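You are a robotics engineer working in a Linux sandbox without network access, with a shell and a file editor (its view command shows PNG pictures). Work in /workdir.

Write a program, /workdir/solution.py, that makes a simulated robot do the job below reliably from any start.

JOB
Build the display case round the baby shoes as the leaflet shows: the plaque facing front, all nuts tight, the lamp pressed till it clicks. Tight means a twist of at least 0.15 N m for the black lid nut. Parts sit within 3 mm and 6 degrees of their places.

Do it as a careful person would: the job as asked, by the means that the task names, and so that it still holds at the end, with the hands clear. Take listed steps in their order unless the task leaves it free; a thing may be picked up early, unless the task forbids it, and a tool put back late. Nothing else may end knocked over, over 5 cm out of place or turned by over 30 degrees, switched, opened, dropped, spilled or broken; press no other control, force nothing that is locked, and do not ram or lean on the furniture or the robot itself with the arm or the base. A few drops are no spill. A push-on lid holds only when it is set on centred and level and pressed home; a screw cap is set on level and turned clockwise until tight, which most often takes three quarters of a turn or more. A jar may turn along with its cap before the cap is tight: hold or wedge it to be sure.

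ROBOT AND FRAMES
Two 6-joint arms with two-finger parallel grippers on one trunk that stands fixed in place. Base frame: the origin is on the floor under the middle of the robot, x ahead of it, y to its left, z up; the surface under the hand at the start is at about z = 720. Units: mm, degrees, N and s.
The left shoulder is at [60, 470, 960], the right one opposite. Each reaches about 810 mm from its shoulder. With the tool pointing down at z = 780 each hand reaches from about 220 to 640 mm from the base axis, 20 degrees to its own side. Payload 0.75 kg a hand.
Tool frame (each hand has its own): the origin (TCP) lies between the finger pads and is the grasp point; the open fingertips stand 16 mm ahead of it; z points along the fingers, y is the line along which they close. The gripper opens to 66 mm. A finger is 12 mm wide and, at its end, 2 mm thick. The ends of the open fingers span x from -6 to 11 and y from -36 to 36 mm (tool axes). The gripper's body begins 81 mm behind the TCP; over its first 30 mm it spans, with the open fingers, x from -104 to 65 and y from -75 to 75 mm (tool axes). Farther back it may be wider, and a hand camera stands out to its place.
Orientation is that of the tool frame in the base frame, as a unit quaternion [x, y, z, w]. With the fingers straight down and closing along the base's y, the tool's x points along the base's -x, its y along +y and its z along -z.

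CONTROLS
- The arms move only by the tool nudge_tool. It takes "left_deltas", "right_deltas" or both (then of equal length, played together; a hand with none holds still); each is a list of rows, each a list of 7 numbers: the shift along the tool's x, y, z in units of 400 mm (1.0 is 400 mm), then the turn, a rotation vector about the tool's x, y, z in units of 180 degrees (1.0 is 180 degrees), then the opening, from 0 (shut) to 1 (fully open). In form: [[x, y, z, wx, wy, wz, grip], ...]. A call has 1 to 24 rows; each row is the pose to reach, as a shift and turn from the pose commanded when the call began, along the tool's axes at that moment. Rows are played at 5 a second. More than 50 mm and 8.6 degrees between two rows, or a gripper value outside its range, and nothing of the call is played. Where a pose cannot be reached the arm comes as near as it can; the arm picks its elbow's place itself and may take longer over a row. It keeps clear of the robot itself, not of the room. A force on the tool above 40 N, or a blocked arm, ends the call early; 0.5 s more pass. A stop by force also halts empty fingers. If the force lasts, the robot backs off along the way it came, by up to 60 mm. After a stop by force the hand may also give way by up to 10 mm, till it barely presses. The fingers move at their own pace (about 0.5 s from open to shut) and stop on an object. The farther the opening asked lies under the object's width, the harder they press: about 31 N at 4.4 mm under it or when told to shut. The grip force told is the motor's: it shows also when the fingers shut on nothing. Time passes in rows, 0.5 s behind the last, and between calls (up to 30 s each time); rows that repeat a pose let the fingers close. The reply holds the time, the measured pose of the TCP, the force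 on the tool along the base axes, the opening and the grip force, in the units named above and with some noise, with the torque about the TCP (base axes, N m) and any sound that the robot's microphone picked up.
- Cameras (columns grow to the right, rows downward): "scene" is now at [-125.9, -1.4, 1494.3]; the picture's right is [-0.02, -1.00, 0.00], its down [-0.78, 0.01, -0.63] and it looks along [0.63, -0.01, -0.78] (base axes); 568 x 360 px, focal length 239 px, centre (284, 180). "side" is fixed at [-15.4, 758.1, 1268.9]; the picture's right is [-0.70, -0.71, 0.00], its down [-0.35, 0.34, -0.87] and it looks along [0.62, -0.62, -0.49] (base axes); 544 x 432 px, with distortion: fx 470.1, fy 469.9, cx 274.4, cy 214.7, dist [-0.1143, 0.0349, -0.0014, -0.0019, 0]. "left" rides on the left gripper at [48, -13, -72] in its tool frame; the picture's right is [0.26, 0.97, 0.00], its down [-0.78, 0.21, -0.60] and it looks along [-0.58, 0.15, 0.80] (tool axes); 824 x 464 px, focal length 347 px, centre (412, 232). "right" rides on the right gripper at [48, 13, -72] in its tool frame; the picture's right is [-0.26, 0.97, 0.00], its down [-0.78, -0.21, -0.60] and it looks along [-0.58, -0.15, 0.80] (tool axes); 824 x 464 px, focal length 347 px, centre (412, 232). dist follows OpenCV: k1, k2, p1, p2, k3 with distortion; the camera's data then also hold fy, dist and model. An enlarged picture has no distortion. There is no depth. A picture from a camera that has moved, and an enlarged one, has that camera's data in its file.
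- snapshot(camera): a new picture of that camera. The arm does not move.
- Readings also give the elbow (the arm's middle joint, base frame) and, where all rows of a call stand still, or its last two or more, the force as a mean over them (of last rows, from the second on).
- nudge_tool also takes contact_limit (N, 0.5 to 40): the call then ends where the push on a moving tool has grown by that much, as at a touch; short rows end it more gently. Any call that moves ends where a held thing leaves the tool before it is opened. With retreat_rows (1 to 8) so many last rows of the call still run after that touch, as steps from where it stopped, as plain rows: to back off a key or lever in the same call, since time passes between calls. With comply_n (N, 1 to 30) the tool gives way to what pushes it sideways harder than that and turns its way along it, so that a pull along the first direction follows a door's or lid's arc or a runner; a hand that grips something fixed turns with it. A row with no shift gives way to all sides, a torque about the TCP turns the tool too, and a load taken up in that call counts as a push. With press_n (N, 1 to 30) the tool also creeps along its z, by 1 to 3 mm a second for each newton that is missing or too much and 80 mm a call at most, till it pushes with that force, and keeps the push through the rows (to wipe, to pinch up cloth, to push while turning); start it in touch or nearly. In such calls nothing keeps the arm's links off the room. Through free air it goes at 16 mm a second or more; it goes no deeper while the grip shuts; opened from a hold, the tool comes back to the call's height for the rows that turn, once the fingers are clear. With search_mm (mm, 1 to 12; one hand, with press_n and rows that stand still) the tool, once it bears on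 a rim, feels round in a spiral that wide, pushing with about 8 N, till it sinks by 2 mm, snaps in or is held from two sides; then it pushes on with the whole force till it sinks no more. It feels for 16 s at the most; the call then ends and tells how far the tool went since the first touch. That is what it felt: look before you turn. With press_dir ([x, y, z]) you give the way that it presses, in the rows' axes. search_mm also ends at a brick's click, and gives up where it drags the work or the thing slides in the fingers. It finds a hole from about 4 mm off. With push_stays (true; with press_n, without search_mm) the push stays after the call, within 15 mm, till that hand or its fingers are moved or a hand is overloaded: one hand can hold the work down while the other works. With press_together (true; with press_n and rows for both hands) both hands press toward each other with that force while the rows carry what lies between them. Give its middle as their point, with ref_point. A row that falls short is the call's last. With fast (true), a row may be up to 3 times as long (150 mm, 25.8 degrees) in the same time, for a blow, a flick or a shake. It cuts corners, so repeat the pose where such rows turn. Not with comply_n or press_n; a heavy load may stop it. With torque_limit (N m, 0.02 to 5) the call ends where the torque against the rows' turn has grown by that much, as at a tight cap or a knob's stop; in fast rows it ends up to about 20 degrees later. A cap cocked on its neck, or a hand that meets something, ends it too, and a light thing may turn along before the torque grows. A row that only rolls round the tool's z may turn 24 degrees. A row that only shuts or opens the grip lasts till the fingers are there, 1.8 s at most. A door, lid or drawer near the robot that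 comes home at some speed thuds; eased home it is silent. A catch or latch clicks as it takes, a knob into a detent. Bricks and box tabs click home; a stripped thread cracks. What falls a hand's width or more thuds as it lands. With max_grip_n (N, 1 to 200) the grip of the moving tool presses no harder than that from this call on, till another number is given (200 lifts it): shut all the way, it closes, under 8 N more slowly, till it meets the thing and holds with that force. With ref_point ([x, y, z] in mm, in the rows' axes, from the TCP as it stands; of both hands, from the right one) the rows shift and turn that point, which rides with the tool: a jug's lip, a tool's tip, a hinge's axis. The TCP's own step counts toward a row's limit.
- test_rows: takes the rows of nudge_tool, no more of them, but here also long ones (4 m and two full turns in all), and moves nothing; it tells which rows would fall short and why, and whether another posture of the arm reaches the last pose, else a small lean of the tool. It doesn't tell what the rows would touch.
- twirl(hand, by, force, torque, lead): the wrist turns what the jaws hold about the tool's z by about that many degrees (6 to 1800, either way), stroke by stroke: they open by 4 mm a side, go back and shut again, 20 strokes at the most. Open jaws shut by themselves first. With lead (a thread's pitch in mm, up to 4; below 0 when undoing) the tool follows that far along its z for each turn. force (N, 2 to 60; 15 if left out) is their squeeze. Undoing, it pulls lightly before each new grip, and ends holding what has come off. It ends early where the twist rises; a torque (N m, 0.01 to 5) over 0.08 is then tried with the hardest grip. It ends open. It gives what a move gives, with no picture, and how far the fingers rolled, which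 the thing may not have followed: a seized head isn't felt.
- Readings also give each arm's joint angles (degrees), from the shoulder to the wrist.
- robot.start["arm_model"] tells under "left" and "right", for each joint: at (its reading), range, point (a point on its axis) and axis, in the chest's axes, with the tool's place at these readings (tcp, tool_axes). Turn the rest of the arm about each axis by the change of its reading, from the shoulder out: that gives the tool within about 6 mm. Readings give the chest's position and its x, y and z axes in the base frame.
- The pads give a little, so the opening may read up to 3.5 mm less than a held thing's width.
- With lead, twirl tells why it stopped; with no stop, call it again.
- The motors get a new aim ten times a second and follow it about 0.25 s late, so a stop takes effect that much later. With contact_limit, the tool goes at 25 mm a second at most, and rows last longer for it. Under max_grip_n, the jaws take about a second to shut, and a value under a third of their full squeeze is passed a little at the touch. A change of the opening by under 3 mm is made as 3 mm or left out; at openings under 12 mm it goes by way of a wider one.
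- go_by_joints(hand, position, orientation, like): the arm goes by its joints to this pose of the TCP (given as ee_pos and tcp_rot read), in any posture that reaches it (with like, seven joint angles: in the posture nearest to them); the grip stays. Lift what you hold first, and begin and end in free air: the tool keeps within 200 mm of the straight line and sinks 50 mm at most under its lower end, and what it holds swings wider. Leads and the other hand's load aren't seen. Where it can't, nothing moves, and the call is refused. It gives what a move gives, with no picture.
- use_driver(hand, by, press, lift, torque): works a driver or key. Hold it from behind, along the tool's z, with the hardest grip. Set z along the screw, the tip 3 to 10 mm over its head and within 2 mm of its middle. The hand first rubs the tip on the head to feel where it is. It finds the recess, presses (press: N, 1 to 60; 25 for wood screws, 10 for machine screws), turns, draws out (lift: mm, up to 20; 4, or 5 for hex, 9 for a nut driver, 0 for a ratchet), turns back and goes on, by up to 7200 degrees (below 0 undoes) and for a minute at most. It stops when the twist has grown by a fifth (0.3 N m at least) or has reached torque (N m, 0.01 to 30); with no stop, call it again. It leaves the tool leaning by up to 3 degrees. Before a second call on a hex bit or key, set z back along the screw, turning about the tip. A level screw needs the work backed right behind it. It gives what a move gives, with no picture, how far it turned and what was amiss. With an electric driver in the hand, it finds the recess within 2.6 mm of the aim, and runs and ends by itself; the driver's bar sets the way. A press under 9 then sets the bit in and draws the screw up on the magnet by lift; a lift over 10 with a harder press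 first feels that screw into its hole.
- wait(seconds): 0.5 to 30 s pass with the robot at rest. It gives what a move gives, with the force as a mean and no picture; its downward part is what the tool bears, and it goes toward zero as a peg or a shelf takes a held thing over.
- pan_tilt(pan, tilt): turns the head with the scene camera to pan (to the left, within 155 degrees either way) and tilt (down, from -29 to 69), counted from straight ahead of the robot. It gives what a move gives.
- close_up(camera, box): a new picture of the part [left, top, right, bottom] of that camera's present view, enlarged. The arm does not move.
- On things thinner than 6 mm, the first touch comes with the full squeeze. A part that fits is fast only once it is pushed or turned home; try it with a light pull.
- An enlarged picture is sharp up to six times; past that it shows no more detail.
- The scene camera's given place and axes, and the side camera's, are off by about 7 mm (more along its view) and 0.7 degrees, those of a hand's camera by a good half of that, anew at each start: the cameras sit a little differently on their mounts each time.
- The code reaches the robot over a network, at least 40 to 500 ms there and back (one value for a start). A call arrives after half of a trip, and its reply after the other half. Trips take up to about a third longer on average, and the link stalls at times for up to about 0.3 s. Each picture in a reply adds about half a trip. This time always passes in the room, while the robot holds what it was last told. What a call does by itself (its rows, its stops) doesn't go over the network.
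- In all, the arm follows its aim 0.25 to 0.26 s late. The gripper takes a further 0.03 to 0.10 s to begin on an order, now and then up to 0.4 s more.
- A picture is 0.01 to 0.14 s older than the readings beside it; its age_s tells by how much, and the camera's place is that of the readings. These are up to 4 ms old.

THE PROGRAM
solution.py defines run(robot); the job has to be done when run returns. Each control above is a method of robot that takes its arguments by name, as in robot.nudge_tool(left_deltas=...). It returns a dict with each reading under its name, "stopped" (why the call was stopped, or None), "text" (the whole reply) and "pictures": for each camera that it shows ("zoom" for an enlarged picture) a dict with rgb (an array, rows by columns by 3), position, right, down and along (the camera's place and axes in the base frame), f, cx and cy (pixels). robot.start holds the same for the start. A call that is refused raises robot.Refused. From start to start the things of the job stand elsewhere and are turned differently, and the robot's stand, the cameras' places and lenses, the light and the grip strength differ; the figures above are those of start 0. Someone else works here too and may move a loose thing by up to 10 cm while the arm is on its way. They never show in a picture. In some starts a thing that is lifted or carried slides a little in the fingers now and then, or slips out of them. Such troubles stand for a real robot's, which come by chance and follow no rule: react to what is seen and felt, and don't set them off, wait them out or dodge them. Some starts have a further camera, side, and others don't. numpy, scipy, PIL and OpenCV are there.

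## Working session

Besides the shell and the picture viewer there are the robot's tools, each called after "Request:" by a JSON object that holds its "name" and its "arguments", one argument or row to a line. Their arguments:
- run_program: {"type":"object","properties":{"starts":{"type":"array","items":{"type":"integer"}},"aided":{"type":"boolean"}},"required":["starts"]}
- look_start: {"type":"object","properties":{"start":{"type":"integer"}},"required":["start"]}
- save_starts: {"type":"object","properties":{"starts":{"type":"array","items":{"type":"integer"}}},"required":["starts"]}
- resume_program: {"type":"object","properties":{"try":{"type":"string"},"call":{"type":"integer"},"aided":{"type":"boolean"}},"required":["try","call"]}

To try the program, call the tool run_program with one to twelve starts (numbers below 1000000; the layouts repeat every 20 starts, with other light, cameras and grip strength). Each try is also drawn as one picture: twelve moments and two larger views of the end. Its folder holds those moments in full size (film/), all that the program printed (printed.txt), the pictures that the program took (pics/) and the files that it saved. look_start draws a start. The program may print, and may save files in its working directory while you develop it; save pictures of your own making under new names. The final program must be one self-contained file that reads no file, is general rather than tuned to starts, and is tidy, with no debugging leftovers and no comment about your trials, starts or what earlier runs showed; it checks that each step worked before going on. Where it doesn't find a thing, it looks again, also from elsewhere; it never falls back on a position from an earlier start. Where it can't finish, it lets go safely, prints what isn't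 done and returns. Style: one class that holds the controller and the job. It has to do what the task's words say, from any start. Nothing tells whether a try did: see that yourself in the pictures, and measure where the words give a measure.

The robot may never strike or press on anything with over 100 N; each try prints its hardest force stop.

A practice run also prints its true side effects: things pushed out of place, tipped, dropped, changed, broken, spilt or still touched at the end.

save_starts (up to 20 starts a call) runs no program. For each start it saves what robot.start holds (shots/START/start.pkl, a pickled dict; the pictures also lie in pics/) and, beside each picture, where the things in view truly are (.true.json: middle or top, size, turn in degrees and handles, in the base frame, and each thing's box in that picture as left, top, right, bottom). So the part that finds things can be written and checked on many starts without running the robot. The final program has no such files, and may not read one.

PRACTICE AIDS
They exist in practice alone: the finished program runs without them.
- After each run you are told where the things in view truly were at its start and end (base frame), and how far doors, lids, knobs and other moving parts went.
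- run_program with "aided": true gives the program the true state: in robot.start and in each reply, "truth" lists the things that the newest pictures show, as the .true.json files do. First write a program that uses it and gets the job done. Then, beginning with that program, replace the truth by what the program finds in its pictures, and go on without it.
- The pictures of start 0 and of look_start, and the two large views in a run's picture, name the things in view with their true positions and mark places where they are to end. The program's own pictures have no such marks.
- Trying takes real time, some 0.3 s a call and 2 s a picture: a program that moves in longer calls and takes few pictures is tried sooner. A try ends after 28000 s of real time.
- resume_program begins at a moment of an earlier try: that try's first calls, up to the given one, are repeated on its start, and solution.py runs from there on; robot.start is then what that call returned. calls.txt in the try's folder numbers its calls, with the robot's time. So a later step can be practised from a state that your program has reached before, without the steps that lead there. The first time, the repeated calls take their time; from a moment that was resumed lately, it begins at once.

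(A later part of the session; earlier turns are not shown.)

```bash
cd /workdir && wc -l src/*.py && grep -nE "SETBACK|PLAN|found|TURN|released|DROP|ESCAPE" runs/022_start288/log.txt | tail -40
```

```text
   144 src/a_geom.py
   210 src/b_edges.py
    77 src/c_arm.py
   103 src/d_views.py
   192 src/e_parts.py
   355 src/f_filter.py
   169 src/g_motion.py
   217 src/h_plan.py
   474 src/i_skills.py
  1941 total
57:[56 t100] PLAN shoe [-32.  26.  -3.] right tilt -10.0 hold [15.  0. 15.] cost 2.93  
60:[60 t108] SETBACK the shoe is not where it was
63:[70 t115] found shoe [ -64.8 -244.4  -22. ] [-0.  0.  1.] [ 1.  -0.1  0. ] scene 0.82 47.74
64:[70 t115] PLAN shoe [-32.  26.  -3.] right tilt 10.0 hold [15.  0. 15.] cost 1.59  
87:[95 t152] released [-1.1  0.5 -0.1 -0.4 -0.4 -0.5]
88:[95 t152] PLAN plaque [-36. -71.  -8.] right tilt 5.0 hold [-10.    0.   21.5] cost 0.73  
108:[122 t188] released [-0.3 -0.5  0.2 -0.2 -0.1 -0.2]
109:[122 t188] PLAN cube [ 28. -71.  -8.] right tilt 10.0 hold [ 0.  0. 18.] cost 1.99  
132:[148 t224] released [ 0.9  0.6 -1.   0.4  0.3 -0.5]
133:[148 t224] PLAN post [  70.  -105.    -5.2] right tilt -30.0 hold [ 0.   0.  72.5] cost 2.2  
167:[187 t282] released [ 0.4 -0.5 -0.7 -0.2  0.1 -0.2]
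168:[187 t282] PLAN post [ 70.  105.   -5.2] left tilt -30.0 hold [ 0.   0.  72.5] cost 2.05  
202:[227 t343] released [-0.3 -0.2 -0.2  0.   0.1  0.1]
203:[227 t343] PLAN post [ -70.  -105.    -5.2] left tilt -40.0 hold [ 0.   0.  72.9] cost 4.59  
241:[270 t416] released [ 0.4 -0.7 -0.5  0.1  0.   0.1]
242:[270 t416] PLAN post [-70.  105.   -5.2] right tilt -45.0 hold [ 0.  0. 73.] cost 5.09  
280:[312 t486] released [-0.2 -0.1 -0.7 -0.1  0.1  0.5]
281:[312 t486] PLAN green panel [70.  0.  0.] right tilt -30.0 hold [-15.    0.   59.5] cost 4.3  
286:[322 t503] DROP green panel [ 632.9 -260.7  750.4] [-0. -0.  1.]
287:[323 t504] SETBACK dropped on purpose
290:[333 t510] found green panel [ 170.2 -262.4  -21.9] [-0. -0.  1.] [-1. -0. -0.] scene 0.8 47.68
293:[334 t510] PLAN green panel [70.  0.  0.] right tilt 30.0 hold [-30.    0.   59.5] cost 5.92  
447:[400 t580] released [ 1.   0.7 -0.5  0.1 -0.1 -0.1]
448:[400 t580] PLAN short pane [  0. 105.   0.] right tilt -30.0 hold [-45.    0.   59.5] cost 5.02 pass 
616:[482 t684] released [ 1.2 -0.1  0.4  0.1 -0.1  0.5]
617:[482 t684] PLAN short pane [   0. -105.    0.] right tilt 0.0 hold [ 0.  0. 57.] cost 0.18  
628:[494 t705] DROP short pane [ 561.8 -284.6  743.2] [0. 0. 1.]
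629:[495 t706] SETBACK dropped on purpose
644:[518 t750] found short pane [  14.5 -424.1  -31.8] [-0. -0.  1.] [-0.  1.  0.] right 0.65 60.18
653:[522 t758] PLAN short pane [   0. -105.    0.] right tilt 0.0 hold [ 0.  0. 57.] cost 0.08  
656:[529 t769] SETBACK the short pane is not where it was
659:[541 t783] found short pane [  62.8 -424.3  -31.8] [-0. -0.  1.] [-0.  1.  0.] right 0.63 64.85
668:[545 t792] PLAN short pane [   0. -105.    0.] right tilt 0.0 hold [ 0.  0. 57.] cost 0.08  
671:[552 t803] SETBACK the short pane is not where it was
674:[564 t818] found short pane [  33.7 -424.3  -31.6] [ 0. -0.  1.] [-0.  1.  0.] right 0.64 68.32
683:[568 t826] PLAN short pane [   0. -105.    0.] right tilt -25.0 hold [ 0.   0.  59.3] cost 0.99  
686:[575 t838] SETBACK the short pane is not where it was
689:[587 t852] found short pane [  86.2 -424.5  -32.1] [ 0. -0.  1.] [0. 1. 0.] right 0.6 57.14
697:[591 t861] PLAN short pane [   0. -105.    0.] right tilt -10.0 hold [ 0.  0. 58.] cost 0.35  
700:[598 t873] SETBACK the short pane is not where it was
```

```bash
cd /workdir && cat src/f_filter.py
```

```text
# ---------------------------------------------------------------- the robot at work

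class DisplayCase:
    """The controller and the job."""

    def __init__(self, robot):
        self.robot = robot
        self.nodes, self.doubt = [], np.zeros((0, 0))
        self.things, self.lost, self.stands, self.mirages = [], [], [], []
        self.base, self.mat, self.head, self.area, self.intent = node(None, shift(), kind=BASE, seen=False), None, None, None, None
        self.clicks = 0
        self.arms = [self.new_arm('left', 1), self.new_arm('right', -1)]
        self.steps = leaflet_steps()

    def new_arm(self, name, side):
        arm = Record(name=name, side=side, shoulder=np.array([60.0, 470.0 * side, 960.0]), seats=[], joints=None, held=None,
                     command=None, in_step=False, opening=OPEN, trim=np.zeros((2, 6)), parked=False, watched=[], shunned=[])
        for link, errors in zip([frame(arm.shoulder)] + LINKS[1:], SEAT_ERRORS):
            arm.seats.append(self.admit(node(arm.seats[-1] if arm.seats else None, link), errors))
        arm.tool = self.admit(node(arm.seats[-1], shift()), POSTURE_ERROR)
        arm.grip = self.admit(node(arm.tool, frame(PAD)), np.zeros(6))
        self.take_readings(arm, self.robot.start)
        view = as_view(self.robot.start['pictures'][name])
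        mount = inverse(forward(arm.shoulder, arm.joints)) @ view.pose
        arm.camera = self.admit(node(arm.tool, mount, name=name, lens=view), [3, 3, 4, 0.4, 0.4, 0.4])
        return arm

    # ------------------------------------------------------------ the filter

    def admit(self, item, errors):
        """Takes a node into the filter, or starts it anew, with these standard errors."""
        if item.slot is None:
            item.slot = slice(len(self.doubt), len(self.doubt) + 6)
            self.nodes.append(item)
            self.doubt = np.pad(self.doubt, (0, 6))
        self.doubt[item.slot] = self.doubt[:, item.slot] = 0
        self.loosen(item, errors)
        return item

    def loosen(self, item, errors):
        self.doubt[item.slot, item.slot] += np.diag(np.square(errors))

    def slopes(self, camera, thing):
        """How the thing's pose, as the camera sees it, follows the errors of all nodes."""
        slopes, to_thing = np.zeros((6, len(self.doubt))), inverse(where(thing))
        for sign, end in ((1, thing), (-1, camera)):
            for item, pose in chain(end):
                if item.slot is not None:
                    slopes[:, item.slot] += sign * carried_over(to_thing @ pose)
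        return slopes

    def sight(self, view, thing, model=None):
        """Fits a thing to a picture, starting from what the filter expects."""
        sort, to_camera = thing.kind, inverse(where(view.camera))
        start, slopes = to_camera @ where(thing), self.slopes(view.camera, thing)
        ray = inverse(start)[:3, 3]
        edge_on = model is None and sort.pane and abs(unit(ray)[1]) < 0.3
        model = sort.profile if edge_on else sort.model if model is None else model
        roughness = 0.35 / np.ptp(model[:, :3], axis=0).max()
        blind = np.array([edge_on, False, edge_on, False, edge_on, sort.period == 0])
        slopes[blind] = 0
        prior = slopes @ self.doubt @ slopes.T + np.diag(np.where(blind, 1.0, [0.15] * 3 + [roughness / DEG] * 3)) ** 2
        prior[:3, :3] += np.outer(ray, ray) * roughness ** 2
        solids = np.vstack([self.obstacles(thing, opaque=True)]
                           + [self.arm_solids(arm, arm.camera is not view.camera) for arm in self.arms if thing.parent is not arm.tool])
        fit = fit_edges(view, model, start, prior, apply(to_camera, solids), sort.faint)
        fit.slopes, fit.prior, fit.good = slopes, prior, fit.match > (0.5 if edge_on else sort.good) and fit.support > 8
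        return fit

    def gain(self, fit):
        return self.doubt @ fit.slopes.T @ np.linalg.inv(fit.prior)

    def believe(self, fit):
        gain = self.gain(fit)
        change = gain @ fit.step
        self.doubt += np.diag((0.03 * change) ** 2) - gain @ (fit.prior - fit.doubt) @ gain.T
        self.doubt = (self.doubt + self.doubt.T) / 2
        for item in self.nodes:
            item.pose = nudged(item.pose, change[item.slot])

    def observe(self, view, thing, loose=None, errors=None, model=None):
        """Corrects the filter by a thing in a picture; tells whether it was there.

        The node loose may have shifted by about errors, which is believed only where it fits the picture clearly better.
        """
        fit = self.sight(view, thing, model)
        if loose is not None and fit.match < 0.8:
            before = self.doubt.copy()
            self.loosen(loose, errors)
            other = self.sight(view, thing, model)
            if other.good and other.match > fit.match + 0.12 and other.support > fit.support + 2:
                fit = other
            else:
                self.doubt = before
        if fit.good:
            self.believe(fit)
        return fit.good

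    # ------------------------------------------------------------ what stands in the room

    def obstacles(self, without=None, opaque=False):
        """The solids of all things but one; with opaque only those that can hide something."""
        solids = [NOTHING]
        for thing in self.things:
            if thing is not without and not (opaque and (thing.kind.clear or thing is self.mat)):
                solids.append(apply(where(thing), thing.kind.solids))
        if not opaque:
            solids += self.stands + [TABLE_TOP, TRUNK, apply(where(self.mat), LEAFLET)]
        return np.vstack(solids)

    def arm_solids(self, arm, whole):
        solids = apply(where(arm.tool), hand_solids(arm.gap, -arm.side))
        forearm = apply(where(arm.seats[2]), block((70, 70, FOREARM + 60), low=-30))
        return np.vstack([solids, forearm]) if whole else solids[:4]

    def snapshot(self, camera, box=None):
        reply = self.robot.snapshot(camera=camera.name) if box is None else self.robot.close_up(camera=camera.name, box=box)
        view = as_view(reply['pictures'][camera.name if box is None else 'zoom'])
        view.camera = camera
        return view

    def close_up(self, camera, *things):
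        """A camera's enlarged picture of these things."""
        corners = np.vstack([apply(where(thing), thing.kind.solids) for thing in things]).reshape(-1, 3)
        pixels = project(camera.lens, apply(inverse(where(camera)), corners))
        size = np.array(camera.lens.image.shape[1::-1], float)
        tile = size * np.clip(np.max((np.ptp(pixels, axis=0) + 8) / size), 1 / 6, 1)
        corner = np.clip((pixels.min(0) + pixels.max(0) - tile) / 2, 0, size - tile)
        return self.snapshot(camera, np.r_[corner, corner + tile].tolist())

    def turn_head(self, pan):
        self.robot.pan_tilt(pan=pan, tilt=52)
        head = node(None, shift(), name='scene')
        head.lens = self.snapshot(head)
        head.pose = head.lens.pose
        self.head = self.admit(head, [7, 7, 10, 0.7, 0.7, 0.7])

    def overview(self):
        """A fine picture of the whole table from the head, with the arms out of the way."""
        for arm in self.arms:
            self.park(arm)
        whole = self.snapshot(self.head)
        size = np.array(whole.image.shape[1::-1], float)
        tile = size * whole.f / 1000
        corners = np.clip(pixels_of(whole, [[215, 640, TABLE], [215, -640, TABLE], [720, 0, TABLE + 90]]), 1, size - 1)
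        low, high = corners.min(0), corners.max(0)
        starts = [np.linspace(low[k], high[k] - tile[k], int(np.ceil((high[k] - low[k]) / tile[k]))) for k in (0, 1)]
        view = mosaic(whole, [self.snapshot(self.head, np.r_[corner, corner + tile].tolist()) for corner in itertools.product(*starts)])
        view.camera = self.head
        return view

    def placed(self, sort=None):
        return [spot for step in self.steps for spot in step if spot.thing is not None and (sort is None or spot.kind is sort)]

    def base_model(self):
        filled = {tuple(spot.seats[0, :2, 3]) for spot in self.placed()}
        return np.vstack(BASE.body + [rows for middle, rows in BASE.hollows.items() if middle not in filled])

    def see_case(self, view):
        """Corrects the filter by the base and its posts; the head, which sees all of it, tells whether it has been pushed."""
        if view.camera is self.head:
            self.base.seen = self.observe(view, self.base, self.base, [4, 4, 0, 0, 0, 2], self.base_model())
            return self.base.seen
        return any([self.observe(view, self.base, model=self.base_model())] + [self.observe(view, spot.thing) for spot in self.placed(POST)])

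    def check(self, view, things):
        """Corrects the filter by a picture; tells for each thing whether it was there."""
        self.see_case(view)
        holders = {id(arm.held): arm for arm in self.arms}
        return np.array([self.observe(view, thing, holders[id(thing)].grip, [3.5, 0, 3.5, 0, 7, 0]) if id(thing) in holders
                         else self.observe(view, thing, thing if thing.parent is None else None, [4, 4, 2.5, 2, 2, 6])
                         for thing in things], bool)

    def look(self, arm, *things):
        return self.check(self.snapshot(arm.camera), things)

    def study(self, arm, *things):
        """Looks at things on or over the base with the watching hand, the head and the working hand."""
        seen = [self.check(self.close_up(other.camera, *other.watched), things) for other in self.arms if other.watched]
        return np.any(seen + [self.check(self.close_up(self.head, self.base, *things), things), self.look(arm, *things)], 0)

    def picture_of(self, points, sides):
        """A picture of these points from the hand that can see them best from one of these sides, or None."""
        stand = self.vantage(self.arms, points, sides)
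        if stand is None:
            return None
        self.make_way(stand.arm)
        stand.arm.opening = OPEN
        self.travel(stand.arm, stand.pose)
        return self.snapshot(stand.arm.camera)

    def still_there(self, thing):
        """Looks at a thing once more: with the head while the arms are out of the way, and then with a hand from the side."""
        for arm in self.arms:
            self.park(arm)
        if self.check(self.close_up(self.head, self.base, thing), [thing])[0]:
            return True
        at = where(thing)
        view = self.picture_of(apply(at, thing.kind.solids[0]), [Z + at[:3, 1], Z - at[:3, 1]])
        return view is not None and self.check(view, [thing])[0]

    # ------------------------------------------------------------ finding things

    def standing(self):
        solids = [apply(where(thing), thing.kind.solids) for thing in self.things if thing is not self.mat]
        return np.vstack(solids + [apply(where(self.mat), LEAFLET)])

    def has_room(self, thing):
        """Whether a thing could stand there beside those that are known."""
        return clearance(apply(where(thing), thing.kind.solids), self.standing()) > -1

    def margins(self, pose):
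        """How far within the mat's edges a place lies, along the mat's x and y."""
        return MAT_SIZE / 2 - np.abs(apply(inverse(where(self.mat)), pose[:3, 3])[:2])

    def levels(self, pose, eye, half):
        """The poses, on the mat or beside it, of a thing with its middle this high that the eye takes to be on the mat at this pose."""
        ray, margin = pose[:3, 3] + half * Z - eye, self.margins(pose).min()
        return [shift(*(ray * drop / -ray[2])) @ pose for drop, possible in ((0, margin > -8), (MAT_HEIGHT, margin < -4)) if possible]

    def stances(self, sort, pose, eye):
        """How a thing may truly stand that looks from the eye as if it stood upright on the mat at this pose."""
        half, margins, mat = sort.height / 2, self.margins(pose), where(self.mat)
        stances = [(level @ spin(Z, turn), [5, 5, 0.4, 0.3, 0.3, 4])
                   for level in self.levels(pose, eye, half) for turn in (range(0, 180, 12) if sort is LID else [0])]
        if sort.tumbles and -sort.width - 6 < margins.min() < 10:
            ray, across = pose[:3, 3] + half * Z - eye, mat[:3, margins.argmin()]
            rim_axis = np.cross(Z, across) * np.sign((pose - mat)[:3, 3] @ across)
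            for lean, upright in itertools.product((20, 38), (pose, mat)):
                height = TABLE + sort.width / 2 * np.sin(lean * DEG) + half * np.cos(lean * DEG)
                middle = frame(eye + ray * (height - eye[2]) / ray[2], (spin(rim_axis, lean) @ upright)[:3, :3])
                stances.append((middle @ shift(z=-half), [4, 4, 2, 7, 7, 7]))
        return stances

    def candidates(self, view, sort, area, count, fallen):
        """Lists of poses, each with its errors, at which things of a kind may stand; the likelier lists come first."""
        period = {'lid': 0, 'plaque': 180}.get(sort.name, sort.period)
        stride = min(15.0, 2.4 * sort.grain / np.ptp(sort.mark[:, :2], axis=0).max() / DEG)
        base = where(self.base)
        square, every = (np.arange(0, max(period, 1), step) + yaw_of(base) for step in (90, stride))
        for yaws in [every] if len(every) < 8 else [square, every]:
            poses = likely_poses(view, sort.mark, sort.grain, area, TABLE + MAT_HEIGHT + sort.raised, yaws, count, self.standing())
            yield [stance for pose in poses for stance in self.stances(sort, pose, view.pose[:3, 3])]
        top = np.array([np.maximum(area[0], base[:2, 3] - [80, 115]), np.minimum(area[1], base[:2, 3] + [80, 115])])
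        if sort.tumbles and np.all(top[1] - top[0] > 20):
            poses = likely_poses(view, sort.mark, sort.grain, top, base[2, 3] + ROOF * len(self.placed(LID)), every, count)
            yield [(pose, [5, 5, 1, 0.3, 0.3, 4]) for pose in poses]
        if sort.topples and fallen:
            lying = shift(z=sort.width / 2) @ spin(X, -90) @ shift(z=-sort.height / 2)
            yaws = np.arange(0, 360 if sort is LAMP else 180, min(15.0, 2.4 * sort.grain / sort.height / DEG))
            poses = likely_poses(view, moved(sort.model, lying), sort.grain, area, TABLE + MAT_HEIGHT, yaws, count, self.standing())
            yield [(level @ lying, [5, 0.4, 5, 0.3, 5, 0.3]) for pose in poses for level in self.levels(pose, view.pose[:3, 3], sort.width / 2)]

    def find(self, view, sort, area):
        """Looks in a picture for the lost things of a kind; where a hand has reached for one in vain, it has to show plainly."""
        missing = [thing for thing in self.lost if thing.kind is sort]
        mirages, fallen = [point for name, point in self.mirages if name == sort.name], any(thing.known for thing in missing)
        view.pose, models = where(view.camera), [sort.portrait] + [sort.model] * (fallen and sort is PLAQUE)

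        def fitted(pose, errors):
            missing[0].pose = pose
            if not self.has_room(missing[0]):
                return None
            fit = max((self.sight(view, self.admit(missing[0], errors), model) for model in models), key=lambda fit: fit.match)
            fit.found = nudged(pose, self.gain(fit)[missing[0].slot] @ fit.step)
            doubted = any(np.linalg.norm(fit.found[:3, 3] - point) < 12 for point in mirages)
            return fit if fit.match > (0.85 if doubted else sort.sure) and fit.support > 12 else None

        for stances in self.candidates(view, sort, area, 2 * len(missing) + (4 if sort.width > 30 else 10), fallen):
            fits = [(fit, errors) for pose, errors in stances if (fit := fitted(pose, errors))]
            for first, errors in sorted(fits, key=lambda entry: -entry[0].match):
                flip = true_way_round(view, where(view.camera) @ first.pose) if sort is PLAQUE else shift()
                if fit := fitted(first.found @ flip, errors):
                    self.believe(fit)
                    self.enter(missing.pop(0))
                    self.note('found', sort.name, self.on_base(self.things[-1])[:3, 3], where(self.things[-1])[:3, 2], where(self.things[-1])[:3, 1], view.camera.name, fit.match, fit.support)
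                    if not missing:
                        return

    def enter(self, thing):
        """Counts a found thing among the known ones; a pane that has fallen back into its rack may have slid along it."""
        self.lost = [other for other in self.lost if other is not thing]
        self.things.append(thing)
        self.stands.append(NOTHING if thing.known else apply(where(thing), thing.kind.stand_solids))
        thing.known, thing.askew = True, thing.known and thing.kind.pane
        self.loosen(thing, [12 * thing.askew, 0, 0, 0, 0, 0])

    def find_lost(self, view, area):
        for sort, _ in KIT:
            if any(thing.kind is sort for thing in self.lost):
                self.find(view, sort, area)

    def lose(self, thing):
        """Strikes a thing from the known ones, so that it is searched for."""
        thing.parent, thing.pose = None, where(thing)
        thing.last, thing.sought = thing.pose[:2, 3], False
        self.things = [other for other in self.things if other is not thing]
        self.lost.append(thing)

    def search(self):
        """Looks for the lost things with the head, and then with the hands, outwards from where they were last."""
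        view = self.overview()
        self.see_case(view)
        self.find_lost(view, self.area)
        low, high = self.area
        points = [np.array([x, y]) for x in np.linspace(low[0] + 70, high[0] - 70, 3) for y in np.linspace(low[1] + 70, high[1] - 70, 7)]
        while self.lost and points:
            points.sort(key=lambda point: min(np.linalg.norm(point - thing.last) for thing in self.lost))
            point = points.pop(0)
            view = self.picture_of(np.c_[point + rectangle(120, 120), np.full(4, TABLE + 20)], [Z])
            if view is not None:
                self.see_case(view)
                self.find_lost(view, [np.maximum(point - 100, low), np.minimum(point + 100, high)])
        for thing in self.lost:
            thing.sought, self.mirages = True, []

    def find_base(self, view, yaws):
        """Looks for the base all over the table; tells whether it is there."""
        last, model, fits = self.base.pose, self.base_model(), []
        view.pose = where(view.camera)
        for pose in likely_poses(view, model, BASE.grain, [(250, -350), (700, 350)], TABLE + MAT_HEIGHT + BASE_HEIGHT, yaws, 3):
            self.base.pose = pose
            fits.append((self.sight(view, self.admit(self.base, [8, 8, 0.1, 0.03, 0.03, 4]), model), pose))
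        fit, pose = max(fits, key=lambda entry: entry[0].match)
        self.base.pose = pose if fit.good else last
        if fit.good:
            self.believe(fit)
        return fit.good

    def regain_base(self):
        if not self.see_case(self.close_up(self.head, self.base)):
            if not self.find_base(self.overview(), yaw_of(where(self.base)) + np.arange(-60, 61, 6)):
                raise RuntimeError('the base is not in sight')

    def survey(self):
        """Finds the base, the mat and the parts that the head can see."""
        for pan in (0, 10, -10):
            self.turn_head(pan)
            view = self.overview()
            if self.find_base(view, np.arange(0, 360, 6)):
                break
        else:
            raise RuntimeError('the base is not in sight')
        self.things.append(self.base)
        self.mat = self.admit(node(None, where(self.base) @ shift(33.5, 0, -BASE_HEIGHT), kind=MAT), [6, 6, 0.1, 0.03, 0.03, 1])
        self.observe(view, self.mat)
        self.things.append(self.mat)
        corners = apply(where(self.mat), MAT.solids[0])[:, :2]
        self.area = np.array([np.maximum(corners.min(0) - [45, 110], [195, -680]), corners.max(0) + [40, 110]])
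        for sort, count in KIT:
            for _ in range(count):
                self.lose(node(None, shift(self.area[0, 0]), kind=sort, known=False, home=None))
        self.find_lost(view, self.area)
```

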